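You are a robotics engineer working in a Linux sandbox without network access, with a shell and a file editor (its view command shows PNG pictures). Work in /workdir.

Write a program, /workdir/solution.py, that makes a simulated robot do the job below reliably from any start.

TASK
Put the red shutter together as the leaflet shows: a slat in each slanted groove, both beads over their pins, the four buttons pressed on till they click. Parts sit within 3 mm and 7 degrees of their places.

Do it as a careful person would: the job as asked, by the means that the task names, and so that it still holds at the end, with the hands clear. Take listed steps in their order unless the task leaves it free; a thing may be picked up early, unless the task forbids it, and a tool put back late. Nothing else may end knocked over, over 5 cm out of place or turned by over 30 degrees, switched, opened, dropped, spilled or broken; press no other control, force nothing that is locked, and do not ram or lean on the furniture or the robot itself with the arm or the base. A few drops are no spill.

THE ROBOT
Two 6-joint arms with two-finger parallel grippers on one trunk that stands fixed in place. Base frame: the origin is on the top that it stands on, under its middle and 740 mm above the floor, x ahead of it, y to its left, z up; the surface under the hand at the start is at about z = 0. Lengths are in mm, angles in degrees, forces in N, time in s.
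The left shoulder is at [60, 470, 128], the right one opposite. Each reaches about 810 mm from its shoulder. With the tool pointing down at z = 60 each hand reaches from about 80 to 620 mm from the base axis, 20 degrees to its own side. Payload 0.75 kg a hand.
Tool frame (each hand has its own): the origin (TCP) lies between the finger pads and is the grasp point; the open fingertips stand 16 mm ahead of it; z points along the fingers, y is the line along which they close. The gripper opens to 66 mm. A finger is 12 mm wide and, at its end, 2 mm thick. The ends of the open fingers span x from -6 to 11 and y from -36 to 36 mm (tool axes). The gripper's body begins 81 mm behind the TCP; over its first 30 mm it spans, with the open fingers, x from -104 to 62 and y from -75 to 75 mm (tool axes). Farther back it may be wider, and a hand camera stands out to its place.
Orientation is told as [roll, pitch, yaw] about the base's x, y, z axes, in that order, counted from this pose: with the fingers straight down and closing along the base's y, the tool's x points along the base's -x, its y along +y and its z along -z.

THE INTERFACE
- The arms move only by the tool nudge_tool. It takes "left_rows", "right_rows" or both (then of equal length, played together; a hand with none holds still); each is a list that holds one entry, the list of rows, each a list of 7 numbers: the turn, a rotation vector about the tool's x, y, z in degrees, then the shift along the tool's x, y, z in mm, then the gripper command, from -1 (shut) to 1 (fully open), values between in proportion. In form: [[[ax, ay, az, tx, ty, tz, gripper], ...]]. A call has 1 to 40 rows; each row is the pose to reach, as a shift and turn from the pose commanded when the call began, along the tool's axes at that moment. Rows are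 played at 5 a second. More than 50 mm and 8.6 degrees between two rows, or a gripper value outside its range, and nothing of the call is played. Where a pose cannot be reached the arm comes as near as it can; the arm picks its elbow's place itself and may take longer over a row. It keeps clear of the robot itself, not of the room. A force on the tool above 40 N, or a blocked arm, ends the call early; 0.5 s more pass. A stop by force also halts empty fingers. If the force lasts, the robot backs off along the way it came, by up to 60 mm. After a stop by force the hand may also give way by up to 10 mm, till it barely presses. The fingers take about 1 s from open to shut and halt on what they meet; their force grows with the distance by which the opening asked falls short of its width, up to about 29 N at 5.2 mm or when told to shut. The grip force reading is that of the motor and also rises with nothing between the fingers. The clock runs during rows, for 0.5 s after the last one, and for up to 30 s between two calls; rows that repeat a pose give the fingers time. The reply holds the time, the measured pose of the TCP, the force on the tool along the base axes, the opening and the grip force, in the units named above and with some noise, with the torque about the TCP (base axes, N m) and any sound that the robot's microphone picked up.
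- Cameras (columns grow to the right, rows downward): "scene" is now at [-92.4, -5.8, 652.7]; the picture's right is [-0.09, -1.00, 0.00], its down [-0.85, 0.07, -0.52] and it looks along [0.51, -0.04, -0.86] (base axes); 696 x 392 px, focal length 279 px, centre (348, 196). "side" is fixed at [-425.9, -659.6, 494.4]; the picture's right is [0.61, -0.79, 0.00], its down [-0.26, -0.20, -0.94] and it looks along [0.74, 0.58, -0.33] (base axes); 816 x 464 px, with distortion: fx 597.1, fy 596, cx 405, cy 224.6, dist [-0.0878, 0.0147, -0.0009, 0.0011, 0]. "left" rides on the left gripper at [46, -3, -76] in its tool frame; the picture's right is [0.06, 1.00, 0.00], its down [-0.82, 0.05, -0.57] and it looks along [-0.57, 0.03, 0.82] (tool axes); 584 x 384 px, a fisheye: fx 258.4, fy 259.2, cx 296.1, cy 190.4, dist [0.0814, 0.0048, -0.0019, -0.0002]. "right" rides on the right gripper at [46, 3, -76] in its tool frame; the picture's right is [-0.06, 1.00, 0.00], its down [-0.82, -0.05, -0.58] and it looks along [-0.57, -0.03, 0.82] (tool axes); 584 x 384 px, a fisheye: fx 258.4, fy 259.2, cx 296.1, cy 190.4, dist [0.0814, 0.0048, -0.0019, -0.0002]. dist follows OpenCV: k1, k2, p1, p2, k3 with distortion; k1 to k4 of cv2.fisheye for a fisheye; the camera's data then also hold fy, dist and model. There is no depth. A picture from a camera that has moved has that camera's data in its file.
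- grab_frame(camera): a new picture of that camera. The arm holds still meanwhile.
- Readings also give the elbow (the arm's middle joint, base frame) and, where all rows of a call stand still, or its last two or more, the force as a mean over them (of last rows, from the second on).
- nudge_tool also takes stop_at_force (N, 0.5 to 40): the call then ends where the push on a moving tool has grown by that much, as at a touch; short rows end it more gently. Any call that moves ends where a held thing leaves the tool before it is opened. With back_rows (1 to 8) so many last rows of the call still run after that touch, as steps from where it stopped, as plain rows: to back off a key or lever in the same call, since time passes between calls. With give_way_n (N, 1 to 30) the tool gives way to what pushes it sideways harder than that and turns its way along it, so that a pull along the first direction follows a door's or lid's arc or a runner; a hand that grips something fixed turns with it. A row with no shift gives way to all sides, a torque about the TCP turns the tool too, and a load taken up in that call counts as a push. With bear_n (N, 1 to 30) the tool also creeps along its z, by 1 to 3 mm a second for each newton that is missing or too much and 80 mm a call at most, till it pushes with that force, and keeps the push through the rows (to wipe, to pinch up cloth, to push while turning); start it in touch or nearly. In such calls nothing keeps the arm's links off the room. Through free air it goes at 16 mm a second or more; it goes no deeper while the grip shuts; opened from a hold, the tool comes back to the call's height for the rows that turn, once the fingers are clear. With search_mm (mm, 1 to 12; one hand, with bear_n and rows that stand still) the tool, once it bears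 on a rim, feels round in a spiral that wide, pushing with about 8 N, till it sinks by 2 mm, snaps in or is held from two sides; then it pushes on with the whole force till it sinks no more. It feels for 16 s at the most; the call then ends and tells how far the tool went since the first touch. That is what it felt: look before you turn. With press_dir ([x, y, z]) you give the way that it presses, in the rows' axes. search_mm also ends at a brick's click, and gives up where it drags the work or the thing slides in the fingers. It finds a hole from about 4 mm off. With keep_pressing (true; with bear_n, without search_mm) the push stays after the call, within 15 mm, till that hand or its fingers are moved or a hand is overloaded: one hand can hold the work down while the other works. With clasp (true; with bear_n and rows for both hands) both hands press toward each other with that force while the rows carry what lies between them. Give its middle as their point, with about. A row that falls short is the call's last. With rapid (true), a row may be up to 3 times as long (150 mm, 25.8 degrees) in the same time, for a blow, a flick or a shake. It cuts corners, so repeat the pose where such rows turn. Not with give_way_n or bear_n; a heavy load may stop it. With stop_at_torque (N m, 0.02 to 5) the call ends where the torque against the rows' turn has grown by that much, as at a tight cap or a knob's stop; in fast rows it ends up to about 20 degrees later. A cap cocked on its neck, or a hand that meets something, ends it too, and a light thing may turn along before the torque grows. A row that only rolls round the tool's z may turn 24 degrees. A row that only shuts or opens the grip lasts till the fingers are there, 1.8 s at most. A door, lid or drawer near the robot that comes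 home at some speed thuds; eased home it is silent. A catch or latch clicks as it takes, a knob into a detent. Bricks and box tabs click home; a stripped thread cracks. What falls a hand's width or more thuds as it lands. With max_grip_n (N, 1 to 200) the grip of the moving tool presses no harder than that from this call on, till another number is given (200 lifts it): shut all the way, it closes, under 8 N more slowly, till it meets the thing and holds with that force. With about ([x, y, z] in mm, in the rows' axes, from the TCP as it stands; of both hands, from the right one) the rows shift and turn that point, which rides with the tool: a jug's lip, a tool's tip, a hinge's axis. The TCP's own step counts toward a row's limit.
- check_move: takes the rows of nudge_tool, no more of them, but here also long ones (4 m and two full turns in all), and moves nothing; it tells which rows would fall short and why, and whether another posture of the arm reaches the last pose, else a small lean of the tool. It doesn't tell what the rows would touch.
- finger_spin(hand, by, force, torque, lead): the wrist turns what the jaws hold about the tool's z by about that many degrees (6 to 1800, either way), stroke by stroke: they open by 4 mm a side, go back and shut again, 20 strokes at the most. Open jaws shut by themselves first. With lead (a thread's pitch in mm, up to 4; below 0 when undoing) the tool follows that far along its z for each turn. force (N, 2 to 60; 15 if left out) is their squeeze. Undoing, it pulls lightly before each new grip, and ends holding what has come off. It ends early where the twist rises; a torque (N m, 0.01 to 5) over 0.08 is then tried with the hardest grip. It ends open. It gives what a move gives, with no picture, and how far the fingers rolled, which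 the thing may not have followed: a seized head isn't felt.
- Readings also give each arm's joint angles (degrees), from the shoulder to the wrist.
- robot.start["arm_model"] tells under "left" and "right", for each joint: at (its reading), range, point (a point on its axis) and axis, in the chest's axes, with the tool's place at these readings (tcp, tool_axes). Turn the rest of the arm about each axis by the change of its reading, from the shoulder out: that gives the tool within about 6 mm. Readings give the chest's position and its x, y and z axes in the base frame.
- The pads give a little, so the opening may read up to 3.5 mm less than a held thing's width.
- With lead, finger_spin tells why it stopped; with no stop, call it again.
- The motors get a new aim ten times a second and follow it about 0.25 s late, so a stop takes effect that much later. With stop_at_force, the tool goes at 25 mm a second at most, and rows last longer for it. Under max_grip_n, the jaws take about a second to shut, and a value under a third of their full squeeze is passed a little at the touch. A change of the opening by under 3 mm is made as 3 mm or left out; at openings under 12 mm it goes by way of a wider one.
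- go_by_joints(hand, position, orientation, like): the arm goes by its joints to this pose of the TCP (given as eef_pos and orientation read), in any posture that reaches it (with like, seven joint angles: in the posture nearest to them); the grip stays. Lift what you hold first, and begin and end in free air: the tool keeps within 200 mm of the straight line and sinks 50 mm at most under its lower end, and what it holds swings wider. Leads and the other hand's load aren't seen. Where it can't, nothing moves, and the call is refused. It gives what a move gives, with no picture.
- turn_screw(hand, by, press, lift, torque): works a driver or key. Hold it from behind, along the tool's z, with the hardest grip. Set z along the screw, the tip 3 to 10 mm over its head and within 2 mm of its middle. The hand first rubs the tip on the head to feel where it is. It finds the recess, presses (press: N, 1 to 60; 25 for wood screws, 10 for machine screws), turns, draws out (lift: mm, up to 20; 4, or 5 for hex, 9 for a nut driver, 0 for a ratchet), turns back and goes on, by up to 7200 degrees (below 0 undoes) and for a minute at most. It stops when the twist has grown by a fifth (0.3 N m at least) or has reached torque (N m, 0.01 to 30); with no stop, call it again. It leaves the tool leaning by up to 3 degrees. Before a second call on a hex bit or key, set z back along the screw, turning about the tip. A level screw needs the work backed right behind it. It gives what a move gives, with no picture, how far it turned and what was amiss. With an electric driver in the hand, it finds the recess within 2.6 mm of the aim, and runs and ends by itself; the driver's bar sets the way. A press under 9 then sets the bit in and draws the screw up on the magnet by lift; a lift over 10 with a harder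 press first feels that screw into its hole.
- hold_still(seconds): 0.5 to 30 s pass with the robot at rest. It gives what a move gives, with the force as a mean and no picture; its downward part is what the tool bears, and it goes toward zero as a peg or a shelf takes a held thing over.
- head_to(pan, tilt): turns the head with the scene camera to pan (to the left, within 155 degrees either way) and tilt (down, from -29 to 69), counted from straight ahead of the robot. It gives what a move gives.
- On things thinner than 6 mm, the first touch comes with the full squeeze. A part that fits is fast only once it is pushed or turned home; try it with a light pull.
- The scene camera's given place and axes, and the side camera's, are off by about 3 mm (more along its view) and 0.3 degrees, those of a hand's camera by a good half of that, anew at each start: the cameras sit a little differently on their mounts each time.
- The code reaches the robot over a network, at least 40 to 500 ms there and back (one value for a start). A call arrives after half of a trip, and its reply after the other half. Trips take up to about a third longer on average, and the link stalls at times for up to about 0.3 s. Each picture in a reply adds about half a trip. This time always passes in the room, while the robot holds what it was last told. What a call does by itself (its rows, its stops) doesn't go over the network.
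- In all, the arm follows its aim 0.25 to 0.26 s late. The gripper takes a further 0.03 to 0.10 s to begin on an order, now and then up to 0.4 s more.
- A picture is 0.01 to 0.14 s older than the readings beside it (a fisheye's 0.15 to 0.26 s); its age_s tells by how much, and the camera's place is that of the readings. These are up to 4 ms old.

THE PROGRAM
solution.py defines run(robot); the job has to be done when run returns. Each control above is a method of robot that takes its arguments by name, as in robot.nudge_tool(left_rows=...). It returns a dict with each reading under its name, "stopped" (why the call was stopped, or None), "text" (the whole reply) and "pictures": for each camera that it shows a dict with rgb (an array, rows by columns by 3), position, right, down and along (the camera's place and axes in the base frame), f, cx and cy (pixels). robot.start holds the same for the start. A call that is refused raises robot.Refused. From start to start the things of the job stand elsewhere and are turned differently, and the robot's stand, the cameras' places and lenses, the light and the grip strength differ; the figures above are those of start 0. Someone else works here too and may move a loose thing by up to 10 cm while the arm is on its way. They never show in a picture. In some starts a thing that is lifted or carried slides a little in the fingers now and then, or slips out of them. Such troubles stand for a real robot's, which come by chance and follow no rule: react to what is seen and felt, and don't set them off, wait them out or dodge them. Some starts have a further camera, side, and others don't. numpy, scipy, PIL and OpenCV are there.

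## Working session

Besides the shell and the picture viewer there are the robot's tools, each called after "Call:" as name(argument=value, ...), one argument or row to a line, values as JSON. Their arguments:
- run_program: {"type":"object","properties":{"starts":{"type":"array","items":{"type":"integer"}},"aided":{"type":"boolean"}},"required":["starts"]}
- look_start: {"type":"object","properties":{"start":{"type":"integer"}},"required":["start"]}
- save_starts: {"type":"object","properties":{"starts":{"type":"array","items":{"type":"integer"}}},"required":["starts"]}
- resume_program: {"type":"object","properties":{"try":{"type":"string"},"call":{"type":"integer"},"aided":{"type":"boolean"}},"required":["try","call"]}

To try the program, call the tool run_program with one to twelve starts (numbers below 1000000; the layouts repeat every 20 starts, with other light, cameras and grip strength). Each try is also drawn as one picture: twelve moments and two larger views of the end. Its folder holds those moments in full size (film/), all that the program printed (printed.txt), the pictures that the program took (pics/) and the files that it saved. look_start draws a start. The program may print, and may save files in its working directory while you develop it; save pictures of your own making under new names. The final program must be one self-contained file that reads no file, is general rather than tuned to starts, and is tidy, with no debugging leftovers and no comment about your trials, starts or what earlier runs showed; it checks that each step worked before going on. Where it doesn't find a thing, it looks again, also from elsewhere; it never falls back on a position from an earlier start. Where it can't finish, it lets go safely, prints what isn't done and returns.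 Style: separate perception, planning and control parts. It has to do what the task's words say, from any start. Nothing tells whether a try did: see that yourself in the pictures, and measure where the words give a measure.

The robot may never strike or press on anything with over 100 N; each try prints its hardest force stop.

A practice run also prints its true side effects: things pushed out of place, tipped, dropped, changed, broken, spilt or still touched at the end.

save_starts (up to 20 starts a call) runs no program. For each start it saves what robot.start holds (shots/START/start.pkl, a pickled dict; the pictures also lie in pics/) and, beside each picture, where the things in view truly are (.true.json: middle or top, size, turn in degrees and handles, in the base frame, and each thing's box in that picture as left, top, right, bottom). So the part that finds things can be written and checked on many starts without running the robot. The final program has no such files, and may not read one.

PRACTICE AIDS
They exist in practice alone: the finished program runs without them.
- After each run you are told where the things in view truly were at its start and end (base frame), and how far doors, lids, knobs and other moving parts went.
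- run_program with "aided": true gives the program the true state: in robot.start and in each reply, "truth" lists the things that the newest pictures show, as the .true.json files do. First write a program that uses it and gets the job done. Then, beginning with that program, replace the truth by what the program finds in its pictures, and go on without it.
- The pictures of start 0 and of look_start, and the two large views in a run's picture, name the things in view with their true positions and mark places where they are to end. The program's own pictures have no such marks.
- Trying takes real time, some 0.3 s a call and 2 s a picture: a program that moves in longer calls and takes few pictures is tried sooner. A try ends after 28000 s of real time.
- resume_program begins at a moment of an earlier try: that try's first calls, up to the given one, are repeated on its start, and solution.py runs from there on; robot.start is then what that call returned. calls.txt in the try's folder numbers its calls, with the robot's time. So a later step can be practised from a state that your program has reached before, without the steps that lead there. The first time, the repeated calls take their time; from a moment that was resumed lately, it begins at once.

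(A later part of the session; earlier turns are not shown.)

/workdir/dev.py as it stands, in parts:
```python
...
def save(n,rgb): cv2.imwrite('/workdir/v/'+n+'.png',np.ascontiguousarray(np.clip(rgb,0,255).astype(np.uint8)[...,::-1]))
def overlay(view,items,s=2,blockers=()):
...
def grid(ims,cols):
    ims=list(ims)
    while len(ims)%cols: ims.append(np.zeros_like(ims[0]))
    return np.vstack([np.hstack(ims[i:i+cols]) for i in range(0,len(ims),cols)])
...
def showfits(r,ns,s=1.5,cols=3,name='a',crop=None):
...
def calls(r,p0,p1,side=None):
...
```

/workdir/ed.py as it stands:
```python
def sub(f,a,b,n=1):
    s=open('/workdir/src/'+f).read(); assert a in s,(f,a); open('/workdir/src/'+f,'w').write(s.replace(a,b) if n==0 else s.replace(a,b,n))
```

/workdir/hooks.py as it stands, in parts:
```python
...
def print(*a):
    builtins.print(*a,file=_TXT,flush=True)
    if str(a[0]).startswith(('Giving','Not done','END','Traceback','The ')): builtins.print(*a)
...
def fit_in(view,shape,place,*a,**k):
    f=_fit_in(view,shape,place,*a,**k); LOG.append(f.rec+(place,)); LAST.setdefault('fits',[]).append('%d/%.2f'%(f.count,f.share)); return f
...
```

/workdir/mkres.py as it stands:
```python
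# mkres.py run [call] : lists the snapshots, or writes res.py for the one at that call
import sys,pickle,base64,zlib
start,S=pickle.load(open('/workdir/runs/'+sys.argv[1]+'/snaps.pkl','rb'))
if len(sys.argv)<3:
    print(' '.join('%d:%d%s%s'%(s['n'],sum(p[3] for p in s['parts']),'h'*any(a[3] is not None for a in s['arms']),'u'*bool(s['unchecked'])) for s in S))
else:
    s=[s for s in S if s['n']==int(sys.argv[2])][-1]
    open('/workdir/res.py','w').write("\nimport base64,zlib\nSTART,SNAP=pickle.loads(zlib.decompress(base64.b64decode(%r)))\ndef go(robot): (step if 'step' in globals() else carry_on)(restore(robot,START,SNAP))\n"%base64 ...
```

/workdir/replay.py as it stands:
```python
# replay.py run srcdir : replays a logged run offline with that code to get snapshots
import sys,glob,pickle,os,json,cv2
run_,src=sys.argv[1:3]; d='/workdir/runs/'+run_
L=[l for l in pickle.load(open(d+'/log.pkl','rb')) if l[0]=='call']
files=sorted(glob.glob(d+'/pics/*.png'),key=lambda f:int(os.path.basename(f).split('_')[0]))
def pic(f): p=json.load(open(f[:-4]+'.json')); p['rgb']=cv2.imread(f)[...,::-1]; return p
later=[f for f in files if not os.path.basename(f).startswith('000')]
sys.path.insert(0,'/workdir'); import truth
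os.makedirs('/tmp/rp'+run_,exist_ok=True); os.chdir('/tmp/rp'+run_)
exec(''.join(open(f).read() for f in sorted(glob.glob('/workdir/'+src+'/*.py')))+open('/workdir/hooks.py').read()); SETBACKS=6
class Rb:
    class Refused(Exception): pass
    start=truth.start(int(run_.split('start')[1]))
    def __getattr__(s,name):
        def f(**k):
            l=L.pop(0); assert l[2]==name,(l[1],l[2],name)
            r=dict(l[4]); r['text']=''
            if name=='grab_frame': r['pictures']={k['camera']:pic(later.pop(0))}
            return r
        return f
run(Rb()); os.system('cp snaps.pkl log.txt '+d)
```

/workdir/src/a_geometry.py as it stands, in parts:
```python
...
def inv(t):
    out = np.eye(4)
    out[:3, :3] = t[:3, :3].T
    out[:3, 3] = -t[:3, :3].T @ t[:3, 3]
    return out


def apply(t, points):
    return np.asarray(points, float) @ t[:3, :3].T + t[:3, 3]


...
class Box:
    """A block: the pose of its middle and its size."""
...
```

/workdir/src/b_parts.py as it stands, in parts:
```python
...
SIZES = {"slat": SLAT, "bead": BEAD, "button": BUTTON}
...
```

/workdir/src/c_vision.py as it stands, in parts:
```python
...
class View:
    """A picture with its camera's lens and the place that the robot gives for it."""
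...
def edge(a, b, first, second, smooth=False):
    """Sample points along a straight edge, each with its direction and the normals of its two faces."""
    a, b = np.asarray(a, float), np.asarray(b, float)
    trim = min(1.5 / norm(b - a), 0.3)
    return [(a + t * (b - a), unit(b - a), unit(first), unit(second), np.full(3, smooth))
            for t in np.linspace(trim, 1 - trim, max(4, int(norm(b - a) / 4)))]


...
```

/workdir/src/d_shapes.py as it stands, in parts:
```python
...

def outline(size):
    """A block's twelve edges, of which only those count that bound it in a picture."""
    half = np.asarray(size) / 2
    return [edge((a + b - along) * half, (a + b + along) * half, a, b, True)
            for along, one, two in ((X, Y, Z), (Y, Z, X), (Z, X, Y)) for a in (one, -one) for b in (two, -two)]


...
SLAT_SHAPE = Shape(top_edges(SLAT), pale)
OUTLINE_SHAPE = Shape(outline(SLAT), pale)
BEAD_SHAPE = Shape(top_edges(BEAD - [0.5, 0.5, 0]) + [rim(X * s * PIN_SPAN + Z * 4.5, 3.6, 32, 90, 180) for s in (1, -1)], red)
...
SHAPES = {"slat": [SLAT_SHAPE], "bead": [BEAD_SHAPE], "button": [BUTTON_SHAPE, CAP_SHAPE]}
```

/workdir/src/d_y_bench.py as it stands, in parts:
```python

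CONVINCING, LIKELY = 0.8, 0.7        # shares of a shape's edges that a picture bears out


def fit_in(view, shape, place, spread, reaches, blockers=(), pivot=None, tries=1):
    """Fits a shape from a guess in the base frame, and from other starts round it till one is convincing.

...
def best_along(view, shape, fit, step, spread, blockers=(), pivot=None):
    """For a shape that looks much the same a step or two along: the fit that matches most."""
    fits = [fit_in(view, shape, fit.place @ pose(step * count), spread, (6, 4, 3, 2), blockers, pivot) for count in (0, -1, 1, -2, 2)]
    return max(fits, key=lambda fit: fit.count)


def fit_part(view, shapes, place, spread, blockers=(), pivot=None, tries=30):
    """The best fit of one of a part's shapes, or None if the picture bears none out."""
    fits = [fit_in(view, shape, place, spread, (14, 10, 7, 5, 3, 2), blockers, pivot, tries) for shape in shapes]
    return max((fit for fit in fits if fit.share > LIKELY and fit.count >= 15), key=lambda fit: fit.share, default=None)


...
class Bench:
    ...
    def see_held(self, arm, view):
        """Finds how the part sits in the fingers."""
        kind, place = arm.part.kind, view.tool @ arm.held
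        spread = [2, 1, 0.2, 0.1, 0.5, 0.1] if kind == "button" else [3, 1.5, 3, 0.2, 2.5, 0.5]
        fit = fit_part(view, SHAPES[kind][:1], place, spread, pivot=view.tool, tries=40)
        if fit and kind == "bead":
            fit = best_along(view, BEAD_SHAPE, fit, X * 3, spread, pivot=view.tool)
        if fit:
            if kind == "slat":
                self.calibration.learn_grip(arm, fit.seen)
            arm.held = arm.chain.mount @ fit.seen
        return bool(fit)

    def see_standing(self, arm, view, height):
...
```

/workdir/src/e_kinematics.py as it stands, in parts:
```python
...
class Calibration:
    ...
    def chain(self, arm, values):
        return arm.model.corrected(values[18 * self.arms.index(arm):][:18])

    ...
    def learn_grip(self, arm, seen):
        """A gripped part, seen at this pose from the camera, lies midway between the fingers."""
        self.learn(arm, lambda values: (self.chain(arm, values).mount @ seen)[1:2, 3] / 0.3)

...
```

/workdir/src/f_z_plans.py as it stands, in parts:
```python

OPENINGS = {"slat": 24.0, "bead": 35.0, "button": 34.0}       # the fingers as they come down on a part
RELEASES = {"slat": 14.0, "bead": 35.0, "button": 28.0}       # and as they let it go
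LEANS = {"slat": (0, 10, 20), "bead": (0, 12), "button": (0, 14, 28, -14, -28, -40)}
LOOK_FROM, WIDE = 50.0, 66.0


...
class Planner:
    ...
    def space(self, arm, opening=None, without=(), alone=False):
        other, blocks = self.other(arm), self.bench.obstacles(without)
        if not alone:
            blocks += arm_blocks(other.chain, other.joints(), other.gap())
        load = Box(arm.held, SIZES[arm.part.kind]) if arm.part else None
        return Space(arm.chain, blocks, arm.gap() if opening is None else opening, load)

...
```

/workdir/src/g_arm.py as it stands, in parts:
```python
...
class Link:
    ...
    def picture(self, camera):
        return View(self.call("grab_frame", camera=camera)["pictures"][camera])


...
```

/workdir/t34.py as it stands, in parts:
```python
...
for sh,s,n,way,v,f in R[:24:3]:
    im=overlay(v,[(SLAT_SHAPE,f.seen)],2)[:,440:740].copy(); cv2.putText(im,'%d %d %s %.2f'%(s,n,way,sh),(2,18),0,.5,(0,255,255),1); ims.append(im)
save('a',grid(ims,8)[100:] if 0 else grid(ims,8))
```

View /workdir/v/a.png

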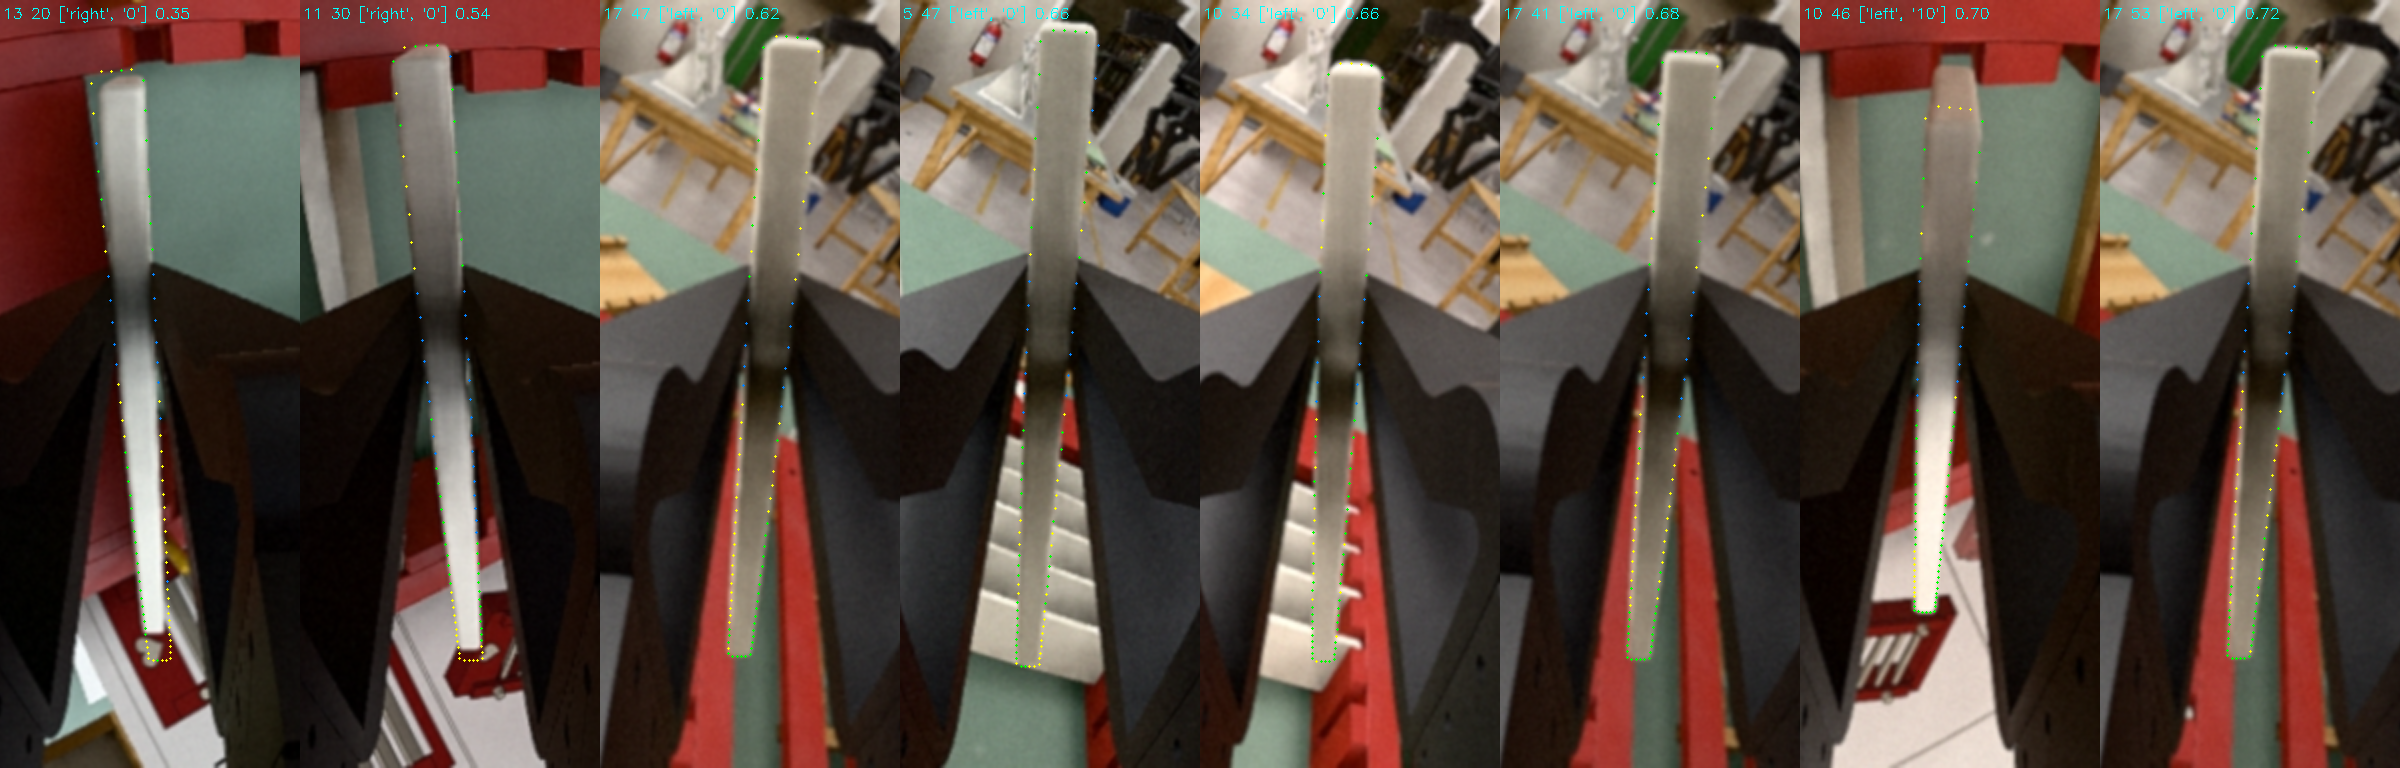

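```bash
cd /workdir && (timeout 500 python3 replay.py 021_start13 bak/src_021 | tail -3; python3 mkres.py 021_start13; tail -32 runs/021_start13/printed.txt | cut -c1-150; ls runs/021_start13 runs/021_start13/film; grep -c MISS runs/021_*/printed.txt | tr '\n' ' ')
```

```text
Not done: 2 of 2 beads are not in place.
Not done: 4 of 4 buttons are not in place.
END real 70 cpu 71
46:0 51:0h 61:0h 70:1u 72:1 74:1 76:1 81:1h 93:2u 95:2 100:2h 109:3u 111:3 113:3 115:3 121:3h 130:3h 140:4u 142:4 148:4h 157:4h 169:5u 171:5 177:5h 186:5h 195:6u 198:6 204:6h 213:6h 220:6h 228:6h 239:7u 241:7 247:7h 253:7h 262:7h 274:8u 276:8
   MISS
Setback: a slat missed its seat.
   p60 held d [-0.  -0.2 -0.  -0.  -0.1  0.3] 54/0.85 
   above [ 0.3 -0.2 47.9 -0.   0.  -0.2] right
   p61 stage [-0.3  0.8 30.4  0.5 -4.5  0. ] F [-7.2, -6.6, 1.8] d [-0.9  0.3  1.4 -0.4 -4.6 -0.3] 46/0.79 
   MISS
Setback: a slat missed its seat.
   p62 held d [ 0.9 -0.2 -1.7 -0.   4.8  0.3] 51/0.85 
   above [ 0.5  0.  47.7 -0.2 -0.1 -0.2] right
   p63 stage [-0.6  0.7 31.1  0.1 -0.  -0.2] F [-5.6, -8.8, 1.6] d [-0.  -0.   0.1  0.  -0.1  0. ] 47/0.83 
   last [ 0.1  1.3 21.3  0.1  0.  -0.1] F [-5.6, -8.2, 0.1]
   p64 seated [ 0.3 -0.4 -1.7  0.2 -0.1 -0.1] 296/0.94 58/0.90
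c241 p64 TAKE slat [320. 354.  24.] -> [  0. 122.  32.] left 10 t=620
   p66 held d [ 4.3  0.  -0.3 -0.  -2.2  0.1] 48/0.74 
   above [ 0.  -0.6 45.3  0.2  0.2 -0.2] left
   p67 stage [-0.3  0.6 37.3 -0.  -4.1  0. ] F [8.5, -17.0, 1.4] d [-2.2  0.1 -2.1 -0.1 -3.9 -0. ] 42/0.75 
   MISS
Setback: a slat missed its seat.
c253 p67  PASS
   p68 held d [-0.9 -0.2  1.6  0.   1.4  0.1] 42/0.83 
   p69 offered [-4.5 -2.  -4.9  1.3  1.1 -0.1] 59/0.79
   p70 held d [ 1.6 -0.  -0.7  0.   0.8  0.3] 51/0.83 
   above [-1.6 -1.  45.8 -0.1  0.3  0.1] right
   p71 stage [ 0.1  0.8 32.1 -0.2  1.1 -0.1] F [-8.1, -10.1, 0.4] d [ 0.4 -0.1 -1.7  0.3  1.2  0.2] 45/0.79 
   last [-1.3 -0.  20.6 -0.3  0.3 -0.2] F [-2.6, -2.4, 4.0]
   p72 seated [ 0.1 -0.1 -1.2  0.   0.2  0. ] 252/0.90 56/0.93
Setback: no slat is in reach.
Giving up: too much went wrong.
Not done: 1 of 9 slats are not in place.
Not done: 2 of 2 beads are not in place.
Not done: 4 of 4 buttons are not in place.
END real 928 cpu 124
runs/021_start13:
calls.txt
film
film.png
log.pkl
log.txt
pics
printed.txt
snaps.pkl
solution.py

runs/021_start13/film:
00_0s.png
01_19s.png
02_46s.png
03_83s.png
04_123s.png
05_165s.png
06_212s.png
07_266s.png
08_331s.png
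09_466s.png
10_581s.png
11_718s.png
runs/021_start10/printed.txt:1 runs/021_start11/printed.txt:0 runs/021_start12/printed.txt:1 runs/021_start13/printed.txt:4 runs/021_start14/printed.txt:1 runs/021_start15/printed.txt:2 runs/021_start16/printed.txt:6 runs/021_start17/printed.txt:1 runs/021_start18/printed.txt:1 runs/021_start19/printed.txt:1 runs/021_start5/printed.txt:4 runs/021_start6/printed.txt:2 
```

```bash
cd /workdir && head -90 runs/021_start13/printed.txt | cut -c1-150
```

```text
c31 p12 look slat [313. 251.  24.] lacking 4
c34 p13 look slat [ 458. -355.   24.] lacking 0
c36 p14 look bead [234. -95.  16.] lacking 0
c39 p15 look button [190. 282.   8.] lacking 3
c41 p16 look button [298. 452.   8.] lacking 2
c44 p17 look button [ 114. -366.    8.] lacking 1
c46 p18 look button [ 254. -314.    8.] lacking 0
c46 p18 TAKE slat [ 455. -425.   24.] -> [   0. -108.   32.] right 0 t=143
   p20 held d [-0.2 -0.2  6.3 -0.2  2.2  1.2] 60/0.84 
   above [ 3.  -4.5 48.6 -0.1 -0.3 -2.8] right
   p21 stage [ 5.9 -5.6 37.4  0.4 -9.4 -3.9] F [0.1, -4.0, 3.1] d [-4.1 -0.6 -5.1 -0.3 -9.1  1.1] 57/0.86 
   MISS
Setback: a slat missed its seat.
   p22 held d [-0.2  2.   0.9  0.3 -1.2 -2.4] 52/0.77 
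   above [-0.2 -0.3 46.4 -0.1  0.2 -0.1] right
   p23 stage [-1.3  0.9 31.   0.1 -0.   0.2] F [-0.2, -1.4, 3.0] d [-0.1 -0.4  0.2  0.  -0.2 -0.1] 62/0.92 
   last [-0.7  1.1 20.5 -0.   0.2 -0.1] F [-6.1, -4.2, 0.5]
   p24 seated [ 0.6 -0.9 -3.1 -1.  -1.2 -0.2] 461/0.97 47/0.87
c72 p24 TAKE slat [ 460. -358.   24.] -> [  0. -76.  32.] right 0 t=204
Setback: a slat is not where it was.
c76 p26 look slat [ 460. -358.    0.] lacking 0
c76 p26 TAKE slat [ 465. -321.   24.] -> [  0. -76.  32.] right 0 t=212
   p28 held d [ 1.   0.4 -1.7 -0.   4.5  0.3] 60/0.93 
   above [ 1.9  0.3 48.4 -0.  -0.1  0.2] right
   p29 stage [-1.6  0.9 31.8 -0.1 -1.1 -0.1] F [-1.5, -2.8, 4.9] d [ 0.3 -0.4 -0.7  0.  -1.3  0.4] 61/0.87 
   last [-1.3 -0.  21.  -0.1  0.2 -0.2] F [-7.1, -4.7, 1.0]
   p30 seated [ 0.7 -0.5 -0.7 -1.7  0.4  0.1] 405/0.97 53/0.84
c95 p30 TAKE slat [ 462. -292.   24.] -> [  0. -43.  32.] right 0 t=255
   p32 held d [ 0.1  0.2 -0.2  0.  -0.1  0.3] 62/0.89 
   above [-0.3  0.5 46.4 -0.1 -0.1  0. ] right
   p33 stage [-1.   0.4 31.9  0.   0.1  0.2] F [-4.2, -5.7, 1.0] d [ 0.  -0.1 -0.2  0.   0.2  0. ] 59/0.89 
   last [-1.   0.2 22.3  0.   0.1  0.1] F [-5.2, -5.9, 1.6]
   p34 seated [ 0.2 -0.3 -1.5  0.1  0.  -0. ] 422/0.97 56/0.85
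c111 p34 TAKE slat [ 437. -257.   24.] -> [  0. -10.  32.] right 10 t=289
Setback: a slat is not where it was.
c115 p36 look slat [ 437. -257.    0.] lacking 0
c115 p36 TAKE slat [317. 320.  24.] -> [  0. -10.  32.] left 0 t=297
c121 p37  PASS
   p38 held d [ 4.2  0.1 -0.8 -0.4  1.3  0. ] 59/0.83 
   p39 offered [-0.6  1.7  2.2 -0.  -0.1  0. ] 86/1.00
   p40 held d [ 0.2  0.2 -2.1  0.  -0.9  0.3] 57/0.85 
   above [-0.4  0.2 46.6  0.2  0.   0. ] right
   p41 stage [-1.2  0.1 31.   0.1  0.1 -0.2] F [-5.4, -4.7, 1.2] d [ 0.1 -0.  -0.3  0.   0.2  0.1] 48/0.82 
   last [-1.1 -0.  22.   0.1  0.1 -0.2] F [-5.0, -6.5, 0.9]
   p42 seated [ 0.  -0.4 -1.9  0.1 -0.1 -0. ] 411/0.95 56/0.86
c142 p42 TAKE slat [314. 286.  24.] -> [ 0. 23. 32.] left 0 t=373
c148 p43  PASS
   p44 held d [-1.   0.   0.  -0.   0.2 -0.1] 66/1.00 
   p45 offered [ 1.1  1.4  0.8 -0.   0.1  0.1] 85/0.99
   p46 held d [ 0.7  0.2 -1.3  0.  -0.5  0.3] 62/0.91 
   above [-1.   0.  47.1 -0.1  0.3  0. ] right
   p47 stage [-0.4  0.6 30.8  0.1 -0.4 -0.1] F [-3.6, -3.2, 1.5] d [-0.1 -0.1  0.5 -0.  -0.5 -0. ] 59/0.87 
   last [-0.8  0.  21.4 -0.  -0.3 -0.1] F [-5.7, -5.7, 0.9]
   p48 seated [ 0.7 -0.3 -1.1  0.1  0.  -0.1] 372/0.96 51/0.84
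c171 p48 TAKE slat [312. 252.  24.] -> [ 0. 56. 32.] left 0 t=451
c177 p49  PASS
   p50 held d [ 0.6 -0.  -0.7 -0.   0.1 -0.2] 62/0.88 
   p51 offered [ 0.1  1.3  0.8 -0.   0.   0.1] 70/0.88
   p52 held d [-1.2  0.1 -1.1  0.  -0.5  0.3] 54/0.88 
   above [ 0.1  0.4 47.3  0.  -0.3 -0. ] right
   p53 stage [-0.4  0.2 30.9 -0.2 -0.1 -0.2] F [-5.9, -7.0, 0.7] d [-0.   0.   0.2  0.  -0.1  0.1] 55/0.86 
   last [-0.2 -0.2 21.2 -0.1 -0.1 -0.2] F [-5.6, -6.8, 0.2]
   p54 seated [ 0.4 -0.2 -0.9  0.1  0.2 -0. ] 341/0.96 67/0.98
c198 p54 TAKE slat [310. 219.  24.] -> [ 0. 90. 32.] left 0 t=522
c204 p55  PASS
   p56 held d [-0.8 -0.1 -0.5 -0.   0.7 -0.2] 64/0.92 
   p57 offered [ 1.2  1.7  1.7 -0.  -0.   0. ] 78/0.94
   p58 held d [ 0.5  0.1 -1.4  0.   0.3  0.3] 57/0.90 
   above [-0.2 -1.  47.3 -0.1  0.2  0. ] right
   p59 stage [ 0.5  0.7 37.9  0.2 -1.8  0.1] F [-5.5, -7.7, 3.0] d [-0.1  0.3 -3.5 -0.2 -1.9 -0.2] 57/0.86 
   MISS
Setback: a slat missed its seat.
   p60 held d [-0.  -0.2 -0.  -0.  -0.1  0.3] 54/0.85 
   above [ 0.3 -0.2 47.9 -0.   0.  -0.2] right
   p61 stage [-0.3  0.8 30.4  0.5 -4.5  0. ] F [-7.2, -6.6, 1.8] d [-0.9  0.3  1.4 -0.4 -4.6 -0.3] 46/0.79 
   MISS
Setback: a slat missed its seat.
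   p62 held d [ 0.9 -0.2 -1.7 -0.   4.8  0.3] 51/0.85 
   above [ 0.5  0.  47.7 -0.2 -0.1 -0.2] right
   p63 stage [-0.6  0.7 31.1  0.1 -0.  -0.2] F [-5.6, -8.8, 1.6] d [-0.  -0.   0.1  0.  -0.1  0. ] 47/0.83 
   last [ 0.1  1.3 21.3  0.1  0.  -0.1] F [-5.6, -8.2, 0.1]
   p64 seated [ 0.3 -0.4 -1.7  0.2 -0.1 -0.1] 296/0.94 58/0.90
c241 p64 TAKE slat [320. 354.  24.] -> [  0. 122.  32.] left 10 t=620
   p66 held d [ 4.3  0.  -0.3 -0.  -2.2  0.1] 48/0.74 
   above [ 0.  -0.6 45.3  0.2  0.2 -0.2] left
   p67 stage [-0.3  0.6 37.3 -0.  -4.1  0. ] F [8.5, -17.0, 1.4] d [-2.2  0.1 -2.1 -0.1 -3.9 -0. ] 42/0.75 
   MISS
Setback: a slat missed its seat.
c253 p67  PASS
   p68 held d [-0.9 -0.2  1.6  0.   1.4  0.1] 42/0.83 
```

View /workdir/runs/021_start13/film/11_718s.png

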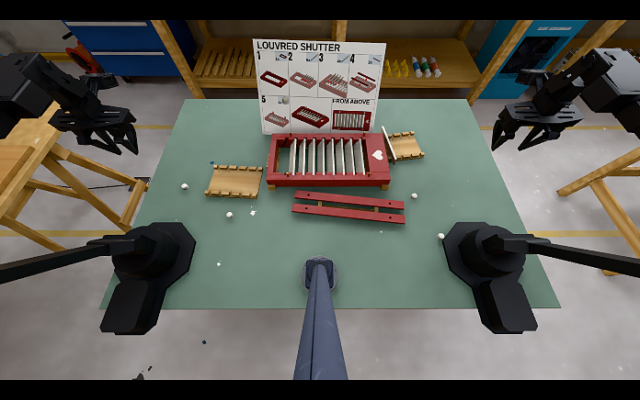

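```bash
cd /workdir && python3 -c "
from dev import *
calls('021_start13',18,23)
showfits('021_start13',[13,19,20,21,25,26],1.2,3)
"
```

```text
46 pic [18] {'camera': 'right'}
47 nudge_tool right 11 149.3 [424.8, -419.4, 88.8] [0.4, -0.7, -2.3] F [-7.1, -0.5, 0.6] w 23.5 0.0 
48 pic [19] {'camera': 'right'}
49 nudge_tool right 10 152.8 [425.9, -418.5, 36.5] [0.8, -1.1, -2.4] F [0.1, 0.6, 3.3] w 23.5 0.1 
50 nudge_tool right 2 154.5 [425.5, -417.5, 35.9] [1.1, -1.1, -2.4] F [2.0, 0.0, 5.1] w 6.0 31.2 
51 nudge_tool right 9 157.1 [424.8, -418.9, 80.6] [1.3, -0.8, -2.3] F [1.7, -0.5, -5.7] w 6.0 31.3 
52 nudge_tool right 12 164.9 [363.9, -177.4, 91.2] [30.3, -1.7, -0.7] F [2.4, -2.4, 3.7] w 6.0 31.8 
53 pic [20] {'camera': 'right'}
54 nudge_tool right 6 167.8 [361.4, -174.4, 87.9] [30.1, -3.8, -1.1] F [2.8, -1.8, 3.6] w 6.0 30.7 
55 nudge_tool right 5 169.7 [360.6, -174.3, 88.5] [30.2, -3.5, -1.3] F [4.2, -1.1, -5.5] w 6.0 31.2 
56 nudge_tool right 5 171.6 [360.7, -173.6, 89.1] [30.1, -3.4, -1.3] F [-3.2, -5.3, -3.6] w 6.0 31.1 
57 nudge_tool right 5 173.5 [360.4, -172.7, 89.5] [30.2, -3.4, -1.6] F [1.8, -3.4, -0.3] w 6.0 30.5 
58 nudge_tool right 5 175.3 [360.1, -172.5, 89.5] [30.2, -3.4, -1.4] F [1.8, -1.7, -1.1] w 6.0 31.1 
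59 nudge_tool right 9 178.0 [359.2, -164.3, 74.9] [30.3, -3.4, -1.3] F [0.1, -4.0, 3.1] w 6.2 31.3 
60 pic [21] {'camera': 'right'}
61 nudge_tool right 8 181.6 [359.3, -178.7, 101.8] [30.3, -3.4, -1.5] F [1.4, 1.4, -5.3] w 5.8 30.9 
62 nudge_tool right 7 187.5 [355.5, -174.9, 97.8] [30.3, 2.2, 6.9] F [-4.7, -2.7, 0.1] w 5.8 30.9 
63 pic [22] {'camera': 'right'}
64 nudge_tool right 6 191.3 [352.2, -169.5, 91.2] [30.3, 5.1, 6.0] F [-0.7, -1.2, 3.1] w 5.8 30.8 
65 nudge_tool right 5 193.1 [356.0, -170.7, 90.5] [30.4, 5.2, 5.4] F [-6.4, -3.7, 0.2] w 5.8 31.2 
66 nudge_tool right 8 195.5 [354.8, -162.0, 78.1] [30.5, 5.1, 5.4] F [-0.2, -1.4, 3.0] w 5.8 31.0 
67 pic [23] {'camera': 'right'}
```

View /workdir/v/a.png

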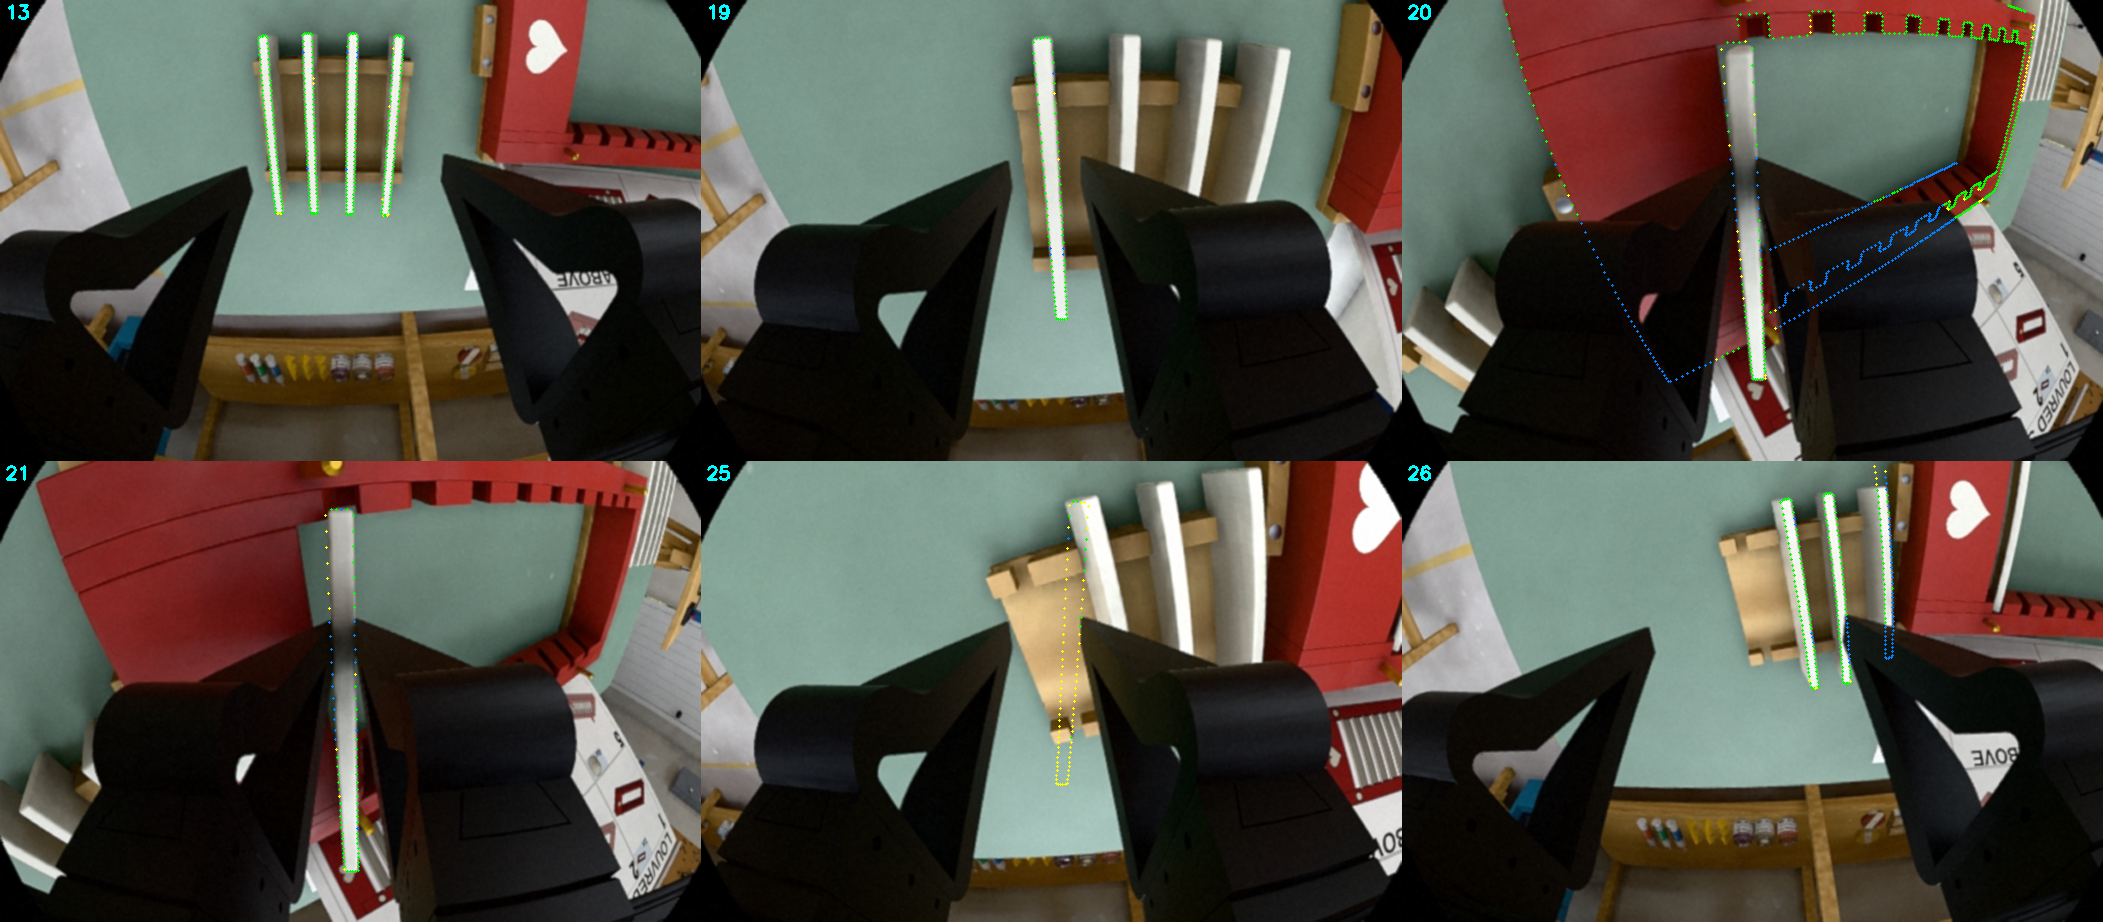

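```bash
cd /workdir && mkdir -p bak/src_023 && cp src/*.py bak/src_023/
cat > e1.py <<'E'
from ed import sub
# ---- held slat
sub('d_shapes.py','''def outline(size):
    """A block's twelve edges, of which only those count that bound it in a picture."""
    half = np.asarray(size) / 2
    return [edge((a + b - along) * half, (a + b + along) * half, a, b, True)
            for along, one, two in ((X, Y, Z), (Y, Z, X), (Z, X, Y)) for a in (one, -one) for b in (two, -two)]
''','''def outline(size):
    """A block's twelve edges, of which only those count that bound it in a picture."""
    half = np.asarray(size) / 2
    return [edge((a + b - along) * half, (a + b + along) * half, a, b, True)
            for along, one, two in ((X, Y, Z), (Y, Z, X), (Z, X, Y)) for a in (one, -one) for b in (two, -two)]
''')
sub('d_y_bench.py','''        spread = [2, 1, 0.2, 0.1, 0.5, 0.1] if kind == "button" else [3, 1.5, 3, 0.2, 2.5, 0.5]
        fit = fit_part(view, SHAPES[kind][:1], place, spread, pivot=view.tool, tries=40)
        if fit and kind == "bead":
            fit = best_along(view, BEAD_SHAPE, fit, X * 3, spread, pivot=view.tool)
        if fit:
            if kind == "slat":
                self.calibration.learn_grip(arm, fit.seen)
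            arm.held = arm.chain.mount @ fit.seen
        return bool(fit)
''','''        for spread in PLAY[kind]:
            fit = fit_part(view, SHAPES[kind][:1], place, spread, pivot=view.tool, tries=40)
            if fit:
                if kind == "bead":
                    fit = best_along(view, BEAD_SHAPE, fit, X * 3, spread, pivot=view.tool)
                if kind == "slat":
                    self.calibration.learn_grip(arm, fit.seen)
                arm.held = arm.chain.mount @ fit.seen
                return True
        return False
''')
sub('d_y_bench.py','''CONVINCING, LIKELY = 0.8, 0.7        # shares of a shape's edges that a picture bears out
''','''CONVINCING, LIKELY = 0.8, 0.7        # shares of a shape's edges that a picture bears out
SLIDDEN = [3, 1.5, 3, 0.2, 2.5, 0.5]
PLAY = {"slat": ([2, 1.5, 0.3, 0.2, 2.5, 0.5], SLIDDEN), "bead": (SLIDDEN,),        # how a part may sit in the fingers,
        "button": ([2, 1, 0.2, 0.1, 0.5, 0.1],)}                                     # the likeliest first
''')
# ---- planner
sub('f_z_plans.py','OPENINGS = {"slat": 24.0, "bead": 35.0, "button": 34.0}','OPENINGS = {"slat": 20.0, "bead": 35.0, "button": 30.0}')
sub('f_z_plans.py','''LOOK_FROM, WIDE = 50.0, 66.0
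''','''LOOK_FROM, CARRY, WIDE = 50.0, 70.0, 66.0
''')
sub('f_z_plans.py','''        load = Box(arm.held, SIZES[arm.part.kind]) if arm.part else None
''','''        load = None
        if arm.part:        # with room for it to slide and droop in the fingers
            size = SIZES[arm.part.kind]
            load = Box(arm.held, size + Z * (10 + 0.1 * size[0]))
''')
E
python3 e1.py; sed -n 1,200p exp14.py
```

```text
def step(J):
    arm,part,tool=J.unchecked
    Arm.STIFFNESS=np.radians([60,245,225,57,K4,10])
    _p=arm.push
    def push(point,force):
        q0=arm.joints(); r=_p(point,force); q=arm.joints(); a=arm.model.solve(arm.aim,q)
        builtins.print(norm(force).__round__(),'dq',q-q0,'aim-q',a-q,'tip',apply(arm.place(),(2,0,16))-point,'F',arm.value('wrist_force'),J.link.clicked); return r
    arm.push=push
    J.go(arm,lifted(np.eye(4),45)@tool)
    J.press(arm,part,(3,7,10,13,17,22,26))
K4=105
```

```bash
cd /workdir && cat > t35.py <<'E'
from dev import *
cases=pickle.load(open('/tmp/cases.pkl','rb'))
end=lambda t: np.r_[apply(t,(-79,0,-18)),apply(t,(79,0,-18))][[0,2,3,5]]
out={}
for name,sh in (('top',SLAT_SHAPE),('sil',OUTLINE_SHAPE)):
    D=[]
    for s,n,way,vd,tool,guess in cases:
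        v=View.__new__(View); v.__dict__=vd
        for i,sp in enumerate(PLAY['slat']):
            f=fit_part(v,[sh],guess,sp,(),tool,40)
            if f: break
        a=inv(tool)@guess; b=inv(tool)@(f.place if f else guess)
        D.append([s,n,int(way[1]),i,f.share if f else 0,np.degrees(np.arcsin(b[2,0])-np.arcsin(a[2,0])),*(end(b)-end(a))])
    D=out[name]=np.array(D); print(name,len(D),'median',np.median(D,0)[4:],'mad',1.48*np.median(np.abs(D-np.median(D,0)),0)[4:],'wide',D[:,3].sum(),'nofit',(D[:,4]==0).sum())
A,B=out['top'],out['sil']
m=(np.abs(A[:,6:]).max(1)>2)|(np.abs(B[:,6:]).max(1)>2)|(B[:,4]==0)
print(np.c_[A,B[:,3:]][m].round(1))
E
time python3 t35.py
```

```text
top 106 median [ 0.88 -0.1   0.36  0.09  0.37 -0.2 ] mad [0.05 0.28 0.53 0.23 0.55 0.49] wide 5.0 nofit 2
sil 106 median [ 0.86 -0.04  0.17  0.05  0.18 -0.07] mad [0.06 0.31 0.5  0.26 0.54 0.57] wide 1.0 nofit 0
[[  5.   25.    0.    0.    0.9   0.2   0.2  -0.4   0.2   0.1   0.    0.7   2.8   0.5  -1.9   0.7   5.8]
 [  5.   47.    0.    1.    0.    0.    0.    0.    0.    0.    0.    0.7   3.8   0.7  -3.7   1.    6.9]
 [  5.   54.    0.    1.    0.    0.    0.    0.    0.    0.    0.    0.7   4.4  -1.7  -4.1  -1.2   7.9]
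 [ 10.   34.    0.    1.    0.7  -1.    2.    1.9   2.   -1.    0.    0.7   0.7  -2.2  -0.5  -2.2   1.5]
 [ 10.   40.    0.    0.    0.8  -0.6   2.2   0.5   2.2  -1.1   0.    0.8  -0.6   2.2   0.5   2.2  -1.1]
 [ 10.   46.   10.    0.    0.7  -0.2  -1.5   0.2  -1.6  -0.5   0.    0.9  -0.1  -2.    0.1  -2.1  -0.2]
 [ 11.   18.    0.    0.    0.9   2.    2.   -1.6   2.1   3.9   0.    0.8   2.3   0.8  -1.9   0.9   4.6]
 [ 11.   30.    0.    0.    0.8   2.9   2.5  -2.    2.7   6.    0.    0.9   3.6   1.2  -3.3   1.5   6.8]
 [ 13.   20.    0.    0.    0.8   5.4   0.1  -4.9   0.9   9.9   1.    0.7   3.6  -3.4   1.6  -3.   11.4]
 [ 13.   28.    0.    0.    0.9   2.    2.3  -1.7   2.4   3.8   0.    0.9   2.5   0.6  -2.    0.8   4.9]
 [ 13.   38.    0.    0.    0.8  -2.1   0.9   1.8   1.   -4.    0.    0.8  -2.1   0.9   1.8   1.   -4. ]
 [ 13.   66.   10.    1.    0.7  -2.2   4.1   2.8   3.2  -3.2   0.    0.8  -0.4  -0.1   0.3  -0.3  -0.8]
 [ 14.   48.   10.    0.    0.7  -1.    2.9   0.9   2.5  -1.8   0.    0.8   0.1  -0.6  -0.1  -0.6   0.2]
 [ 15.   18.    0.    0.    0.9   3.9   3.   -2.9   3.3   7.8   0.    0.8   4.6   0.9  -3.5   1.4   9. ]
 [ 15.   24.    0.    0.    0.9   2.1   2.1  -1.8   2.2   4.    0.    0.8   2.5   0.7  -2.3   0.9   4.7]
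 [ 15.   38.    0.    0.    0.9   4.    4.2  -2.6   4.6   8.3   0.    0.9   4.4   3.1  -3.2   3.6   8.9]
 [ 15.   51.    0.    0.    0.8   1.9   1.6  -1.6   1.6   3.7   0.    0.8   1.9   1.6  -1.6   1.7   3.7]
 [ 15.   64.    0.    0.    0.8   2.3   1.7  -1.9   1.9   4.3   0.    0.8   2.2   1.8  -1.9   1.9   4.3]
 [ 16.   43.    0.    0.    0.9   0.3   1.1  -0.3   1.1   0.6   0.    0.8  -0.1   2.8   0.1   2.8  -0.3]
 [ 16.   71.   10.    0.    0.7  -1.4   5.    0.7   4.4  -3.2   0.    0.8  -0.1   0.1  -0.1   0.1  -0.5]
 [ 17.   47.    0.    1.    0.8   3.8   2.3 -10.2   2.6   0.4   0.    0.9   0.5  -0.5  -0.4  -0.5   0.9]
 [ 18.   30.    0.    0.    0.8  -0.2   0.1   0.2   0.1  -0.3   0.    0.8   1.2   0.1  -0.6   0.1   2.8]
 [ 18.   58.    0.    0.    0.9   0.4  -1.1  -0.4  -1.1   0.8   0.    0.9  -0.6   2.3   0.6   2.3  -1.2]
 [ 19.   44.    0.    0.    0.8   4.    1.5  -3.8   1.9   7.2   0.    0.8   4.1  -0.7  -2.9  -0.3   8.2]
 [ 19.   54.    0.    0.    0.8   2.1   1.2  -2.    1.4   3.9   0.    0.8   2.    1.2  -1.6   1.3   3.9]]
real	0m32.657s
user	0m32.136s
sys	0m0.576s
```

```bash
cd /workdir && cat > t36.py <<'E'
from dev import *
cases=pickle.load(open('/tmp/cases.pkl','rb'))
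end=lambda t: np.r_[apply(t,(-79,0,-18)),apply(t,(79,0,-18))][[0,2,3,5]]
ims=[]
for s,n,way,vd,tool,guess in cases:
    v=View.__new__(View); v.__dict__=vd
    f=fit_in(v,OUTLINE_SHAPE,guess,PLAY['slat'][0],(14,10,7,5,3,2),(),tool,1)
    if f.share<0.8:
        g=fit_in(v,OUTLINE_SHAPE,guess,PLAY['slat'][0],(14,10,7,5,3,2),(),tool,40)
        a=inv(tool)@guess
        print(s,n,way,'%d/%.2f'%(f.count,f.share),(end(inv(tool)@f.place)-end(a)).round(1),'%d/%.2f'%(g.count,g.share),(end(inv(tool)@g.place)-end(a)).round(1))
        if (s,n) in ((5,25),(5,47),(18,30),(18,58),(16,43),(13,20),(10,34),(10,40)):
            im=overlay(v,[(OUTLINE_SHAPE,g.seen)],2)[:,440:740].copy(); cv2.putText(im,'%d %d %s %.2f'%(s,n,way,g.share),(2,18),0,.5,(0,255,255),1); ims.append(im)
save('a',grid(ims,8))
E
time python3 t36.py
```

```text
5 21 ['right', '0'] 74/0.77 [-0.5  0.  -0.5 -0.1] 73/0.80 [-1.8 -0.2 -1.8  0.6]
5 25 ['right', '0'] 70/0.73 [-0.1 -0.1 -0.1  0.2] 76/0.73 [ 0.5 -1.9  0.7  5.8]
5 37 ['left', '0'] 48/0.78 [-0.5 -0.5 -0.5  1.1] 52/0.82 [-0.5 -0.9 -0.4  1.1]
5 47 ['left', '0'] 39/0.62 [-0.9  0.2 -0.9 -0.5] 63/0.70 [ 0.7 -3.7  1.   6.9]
5 54 ['left', '0'] 42/0.44 [-1.1 -1.  -1.1  2.5] 59/0.72 [-1.7 -4.1 -1.2  7.9]
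5 62 ['left', '0'] 49/0.79 [-0.5 -0.2 -0.5  0.5] 49/0.79 [-0.5 -0.2 -0.5  0.5]
10 34 ['left', '0'] 63/0.62 [-0.4 -0.3 -0.4  0.7] 63/0.73 [-2.2 -0.5 -2.2  1.5]
10 40 ['left', '0'] 56/0.60 [-0.8 -0.2 -0.8  0.4] 48/0.77 [ 2.2  0.5  2.2 -1.1]
11 22 ['right', '0'] 71/0.78 [ 0.6 -0.1  0.6  0.2] 77/0.86 [-0.9  0.1 -0.9  1. ]
11 26 ['right', '0'] 65/0.74 [ 0.5 -0.   0.5  0.1] 67/0.74 [0.3 1.  0.3 0.1]
11 30 ['right', '0'] 45/0.63 [-0.2  0.1 -0.2 -0.1] 65/0.93 [ 1.2 -3.3  1.5  6.8]
11 41 ['left', '0'] 63/0.76 [ 0.  -0.1  0.   0.1] 69/0.83 [-1.3  0.2 -1.3  0.7]
11 55 ['left', '0'] 71/0.79 [-0.1 -0.2 -0.1  0.5] 71/0.80 [-0.  -0.9 -0.   0.5]
11 61 ['left', '0'] 61/0.64 [-0.8 -0.3 -0.8  0.7] 66/0.89 [ 0.3 -0.7  0.3  0. ]
12 22 ['right', '0'] 68/0.69 [ 0.1  0.2  0.1 -0.5] 62/0.89 [-0.1  0.8 -0.1 -0.8]
13 20 ['right', '0'] 28/0.31 [-2.1  1.  -2.1 -2.4] 50/0.56 [-4.7  3.4 -4.2 -8.7]
13 38 ['left', '0'] 61/0.48 [ 1.6 -1.   1.6  2.4] 60/0.81 [ 0.9  1.8  1.  -4. ]
13 66 ['left', '10'] 67/0.77 [-0.   0.3 -0.2 -0.7] 65/0.78 [-0.1  0.3 -0.3 -0.8]
14 24 ['right', '0'] 70/0.77 [ 0.7 -0.2  0.7  0.4] 79/0.93 [ 0.9 -0.9  0.9  0.5]
14 48 ['left', '10'] 72/0.77 [-0.5 -0.  -0.5  0.2] 72/0.78 [-0.6 -0.1 -0.6  0.2]
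15 18 ['right', '0'] 48/0.65 [ 1.7 -1.5  1.8  3.5] 77/0.81 [ 0.9 -3.5  1.4  9. ]
15 24 ['right', '0'] 54/0.69 [ 0.2  0.8  0.2 -1.8] 78/0.80 [ 0.7 -2.3  0.9  4.7]
15 38 ['left', '0'] 41/0.44 [-2.6  1.1 -2.5 -2.7] 57/0.85 [ 3.1 -3.2  3.6  8.9]
15 57 ['left', '0'] 69/0.76 [-1.5 -0.1 -1.5  0.4] 53/0.83 [ 1.  -0.3  1.  -0.8]
16 25 ['right', '0'] 70/0.71 [ 0.   0.   0.  -0.1] 78/0.90 [-0.  -0.4 -0.   0. ]
16 37 ['left', '0'] 62/0.71 [-1.1 -0.2 -1.1  0.5] 55/0.86 [ 0.   0.1  0.  -0.2]
16 43 ['left', '0'] 67/0.80 [-1.1 -0.7 -1.1  1.7] 56/0.80 [ 2.8  0.1  2.8 -0.3]
16 71 ['left', '10'] 61/0.64 [-0.   0.1 -0.1 -0.3] 67/0.82 [ 0.1 -0.1  0.1 -0.5]
17 41 ['left', '0'] 70/0.78 [ 0.4 -0.2  0.4  0.6] 75/0.89 [ 0.7 -1.   0.7  0.6]
18 26 ['right', '0'] 76/0.78 [ 0.1 -0.   0.1  0. ] 66/0.93 [ 0.2  0.3  0.2 -0.4]
18 30 ['right', '0'] 73/0.76 [ 0.1 -1.   0.1  2.5] 77/0.80 [ 0.1 -0.6  0.1  2.8]
18 58 ['left', '0'] 73/0.79 [-0.7 -0.2 -0.6  0.5] 66/0.87 [ 2.3  0.6  2.3 -1.2]
19 44 ['left', '0'] 45/0.67 [-0.1 -1.1 -0.1  2.6] 66/0.80 [-0.7 -2.9 -0.3  8.2]
19 54 ['left', '0'] 52/0.64 [ 0.3 -0.4  0.4  1.1] 56/0.80 [ 1.2 -1.6  1.3  3.9]
real	0m16.659s
user	0m16.358s
sys	0m0.492s
```

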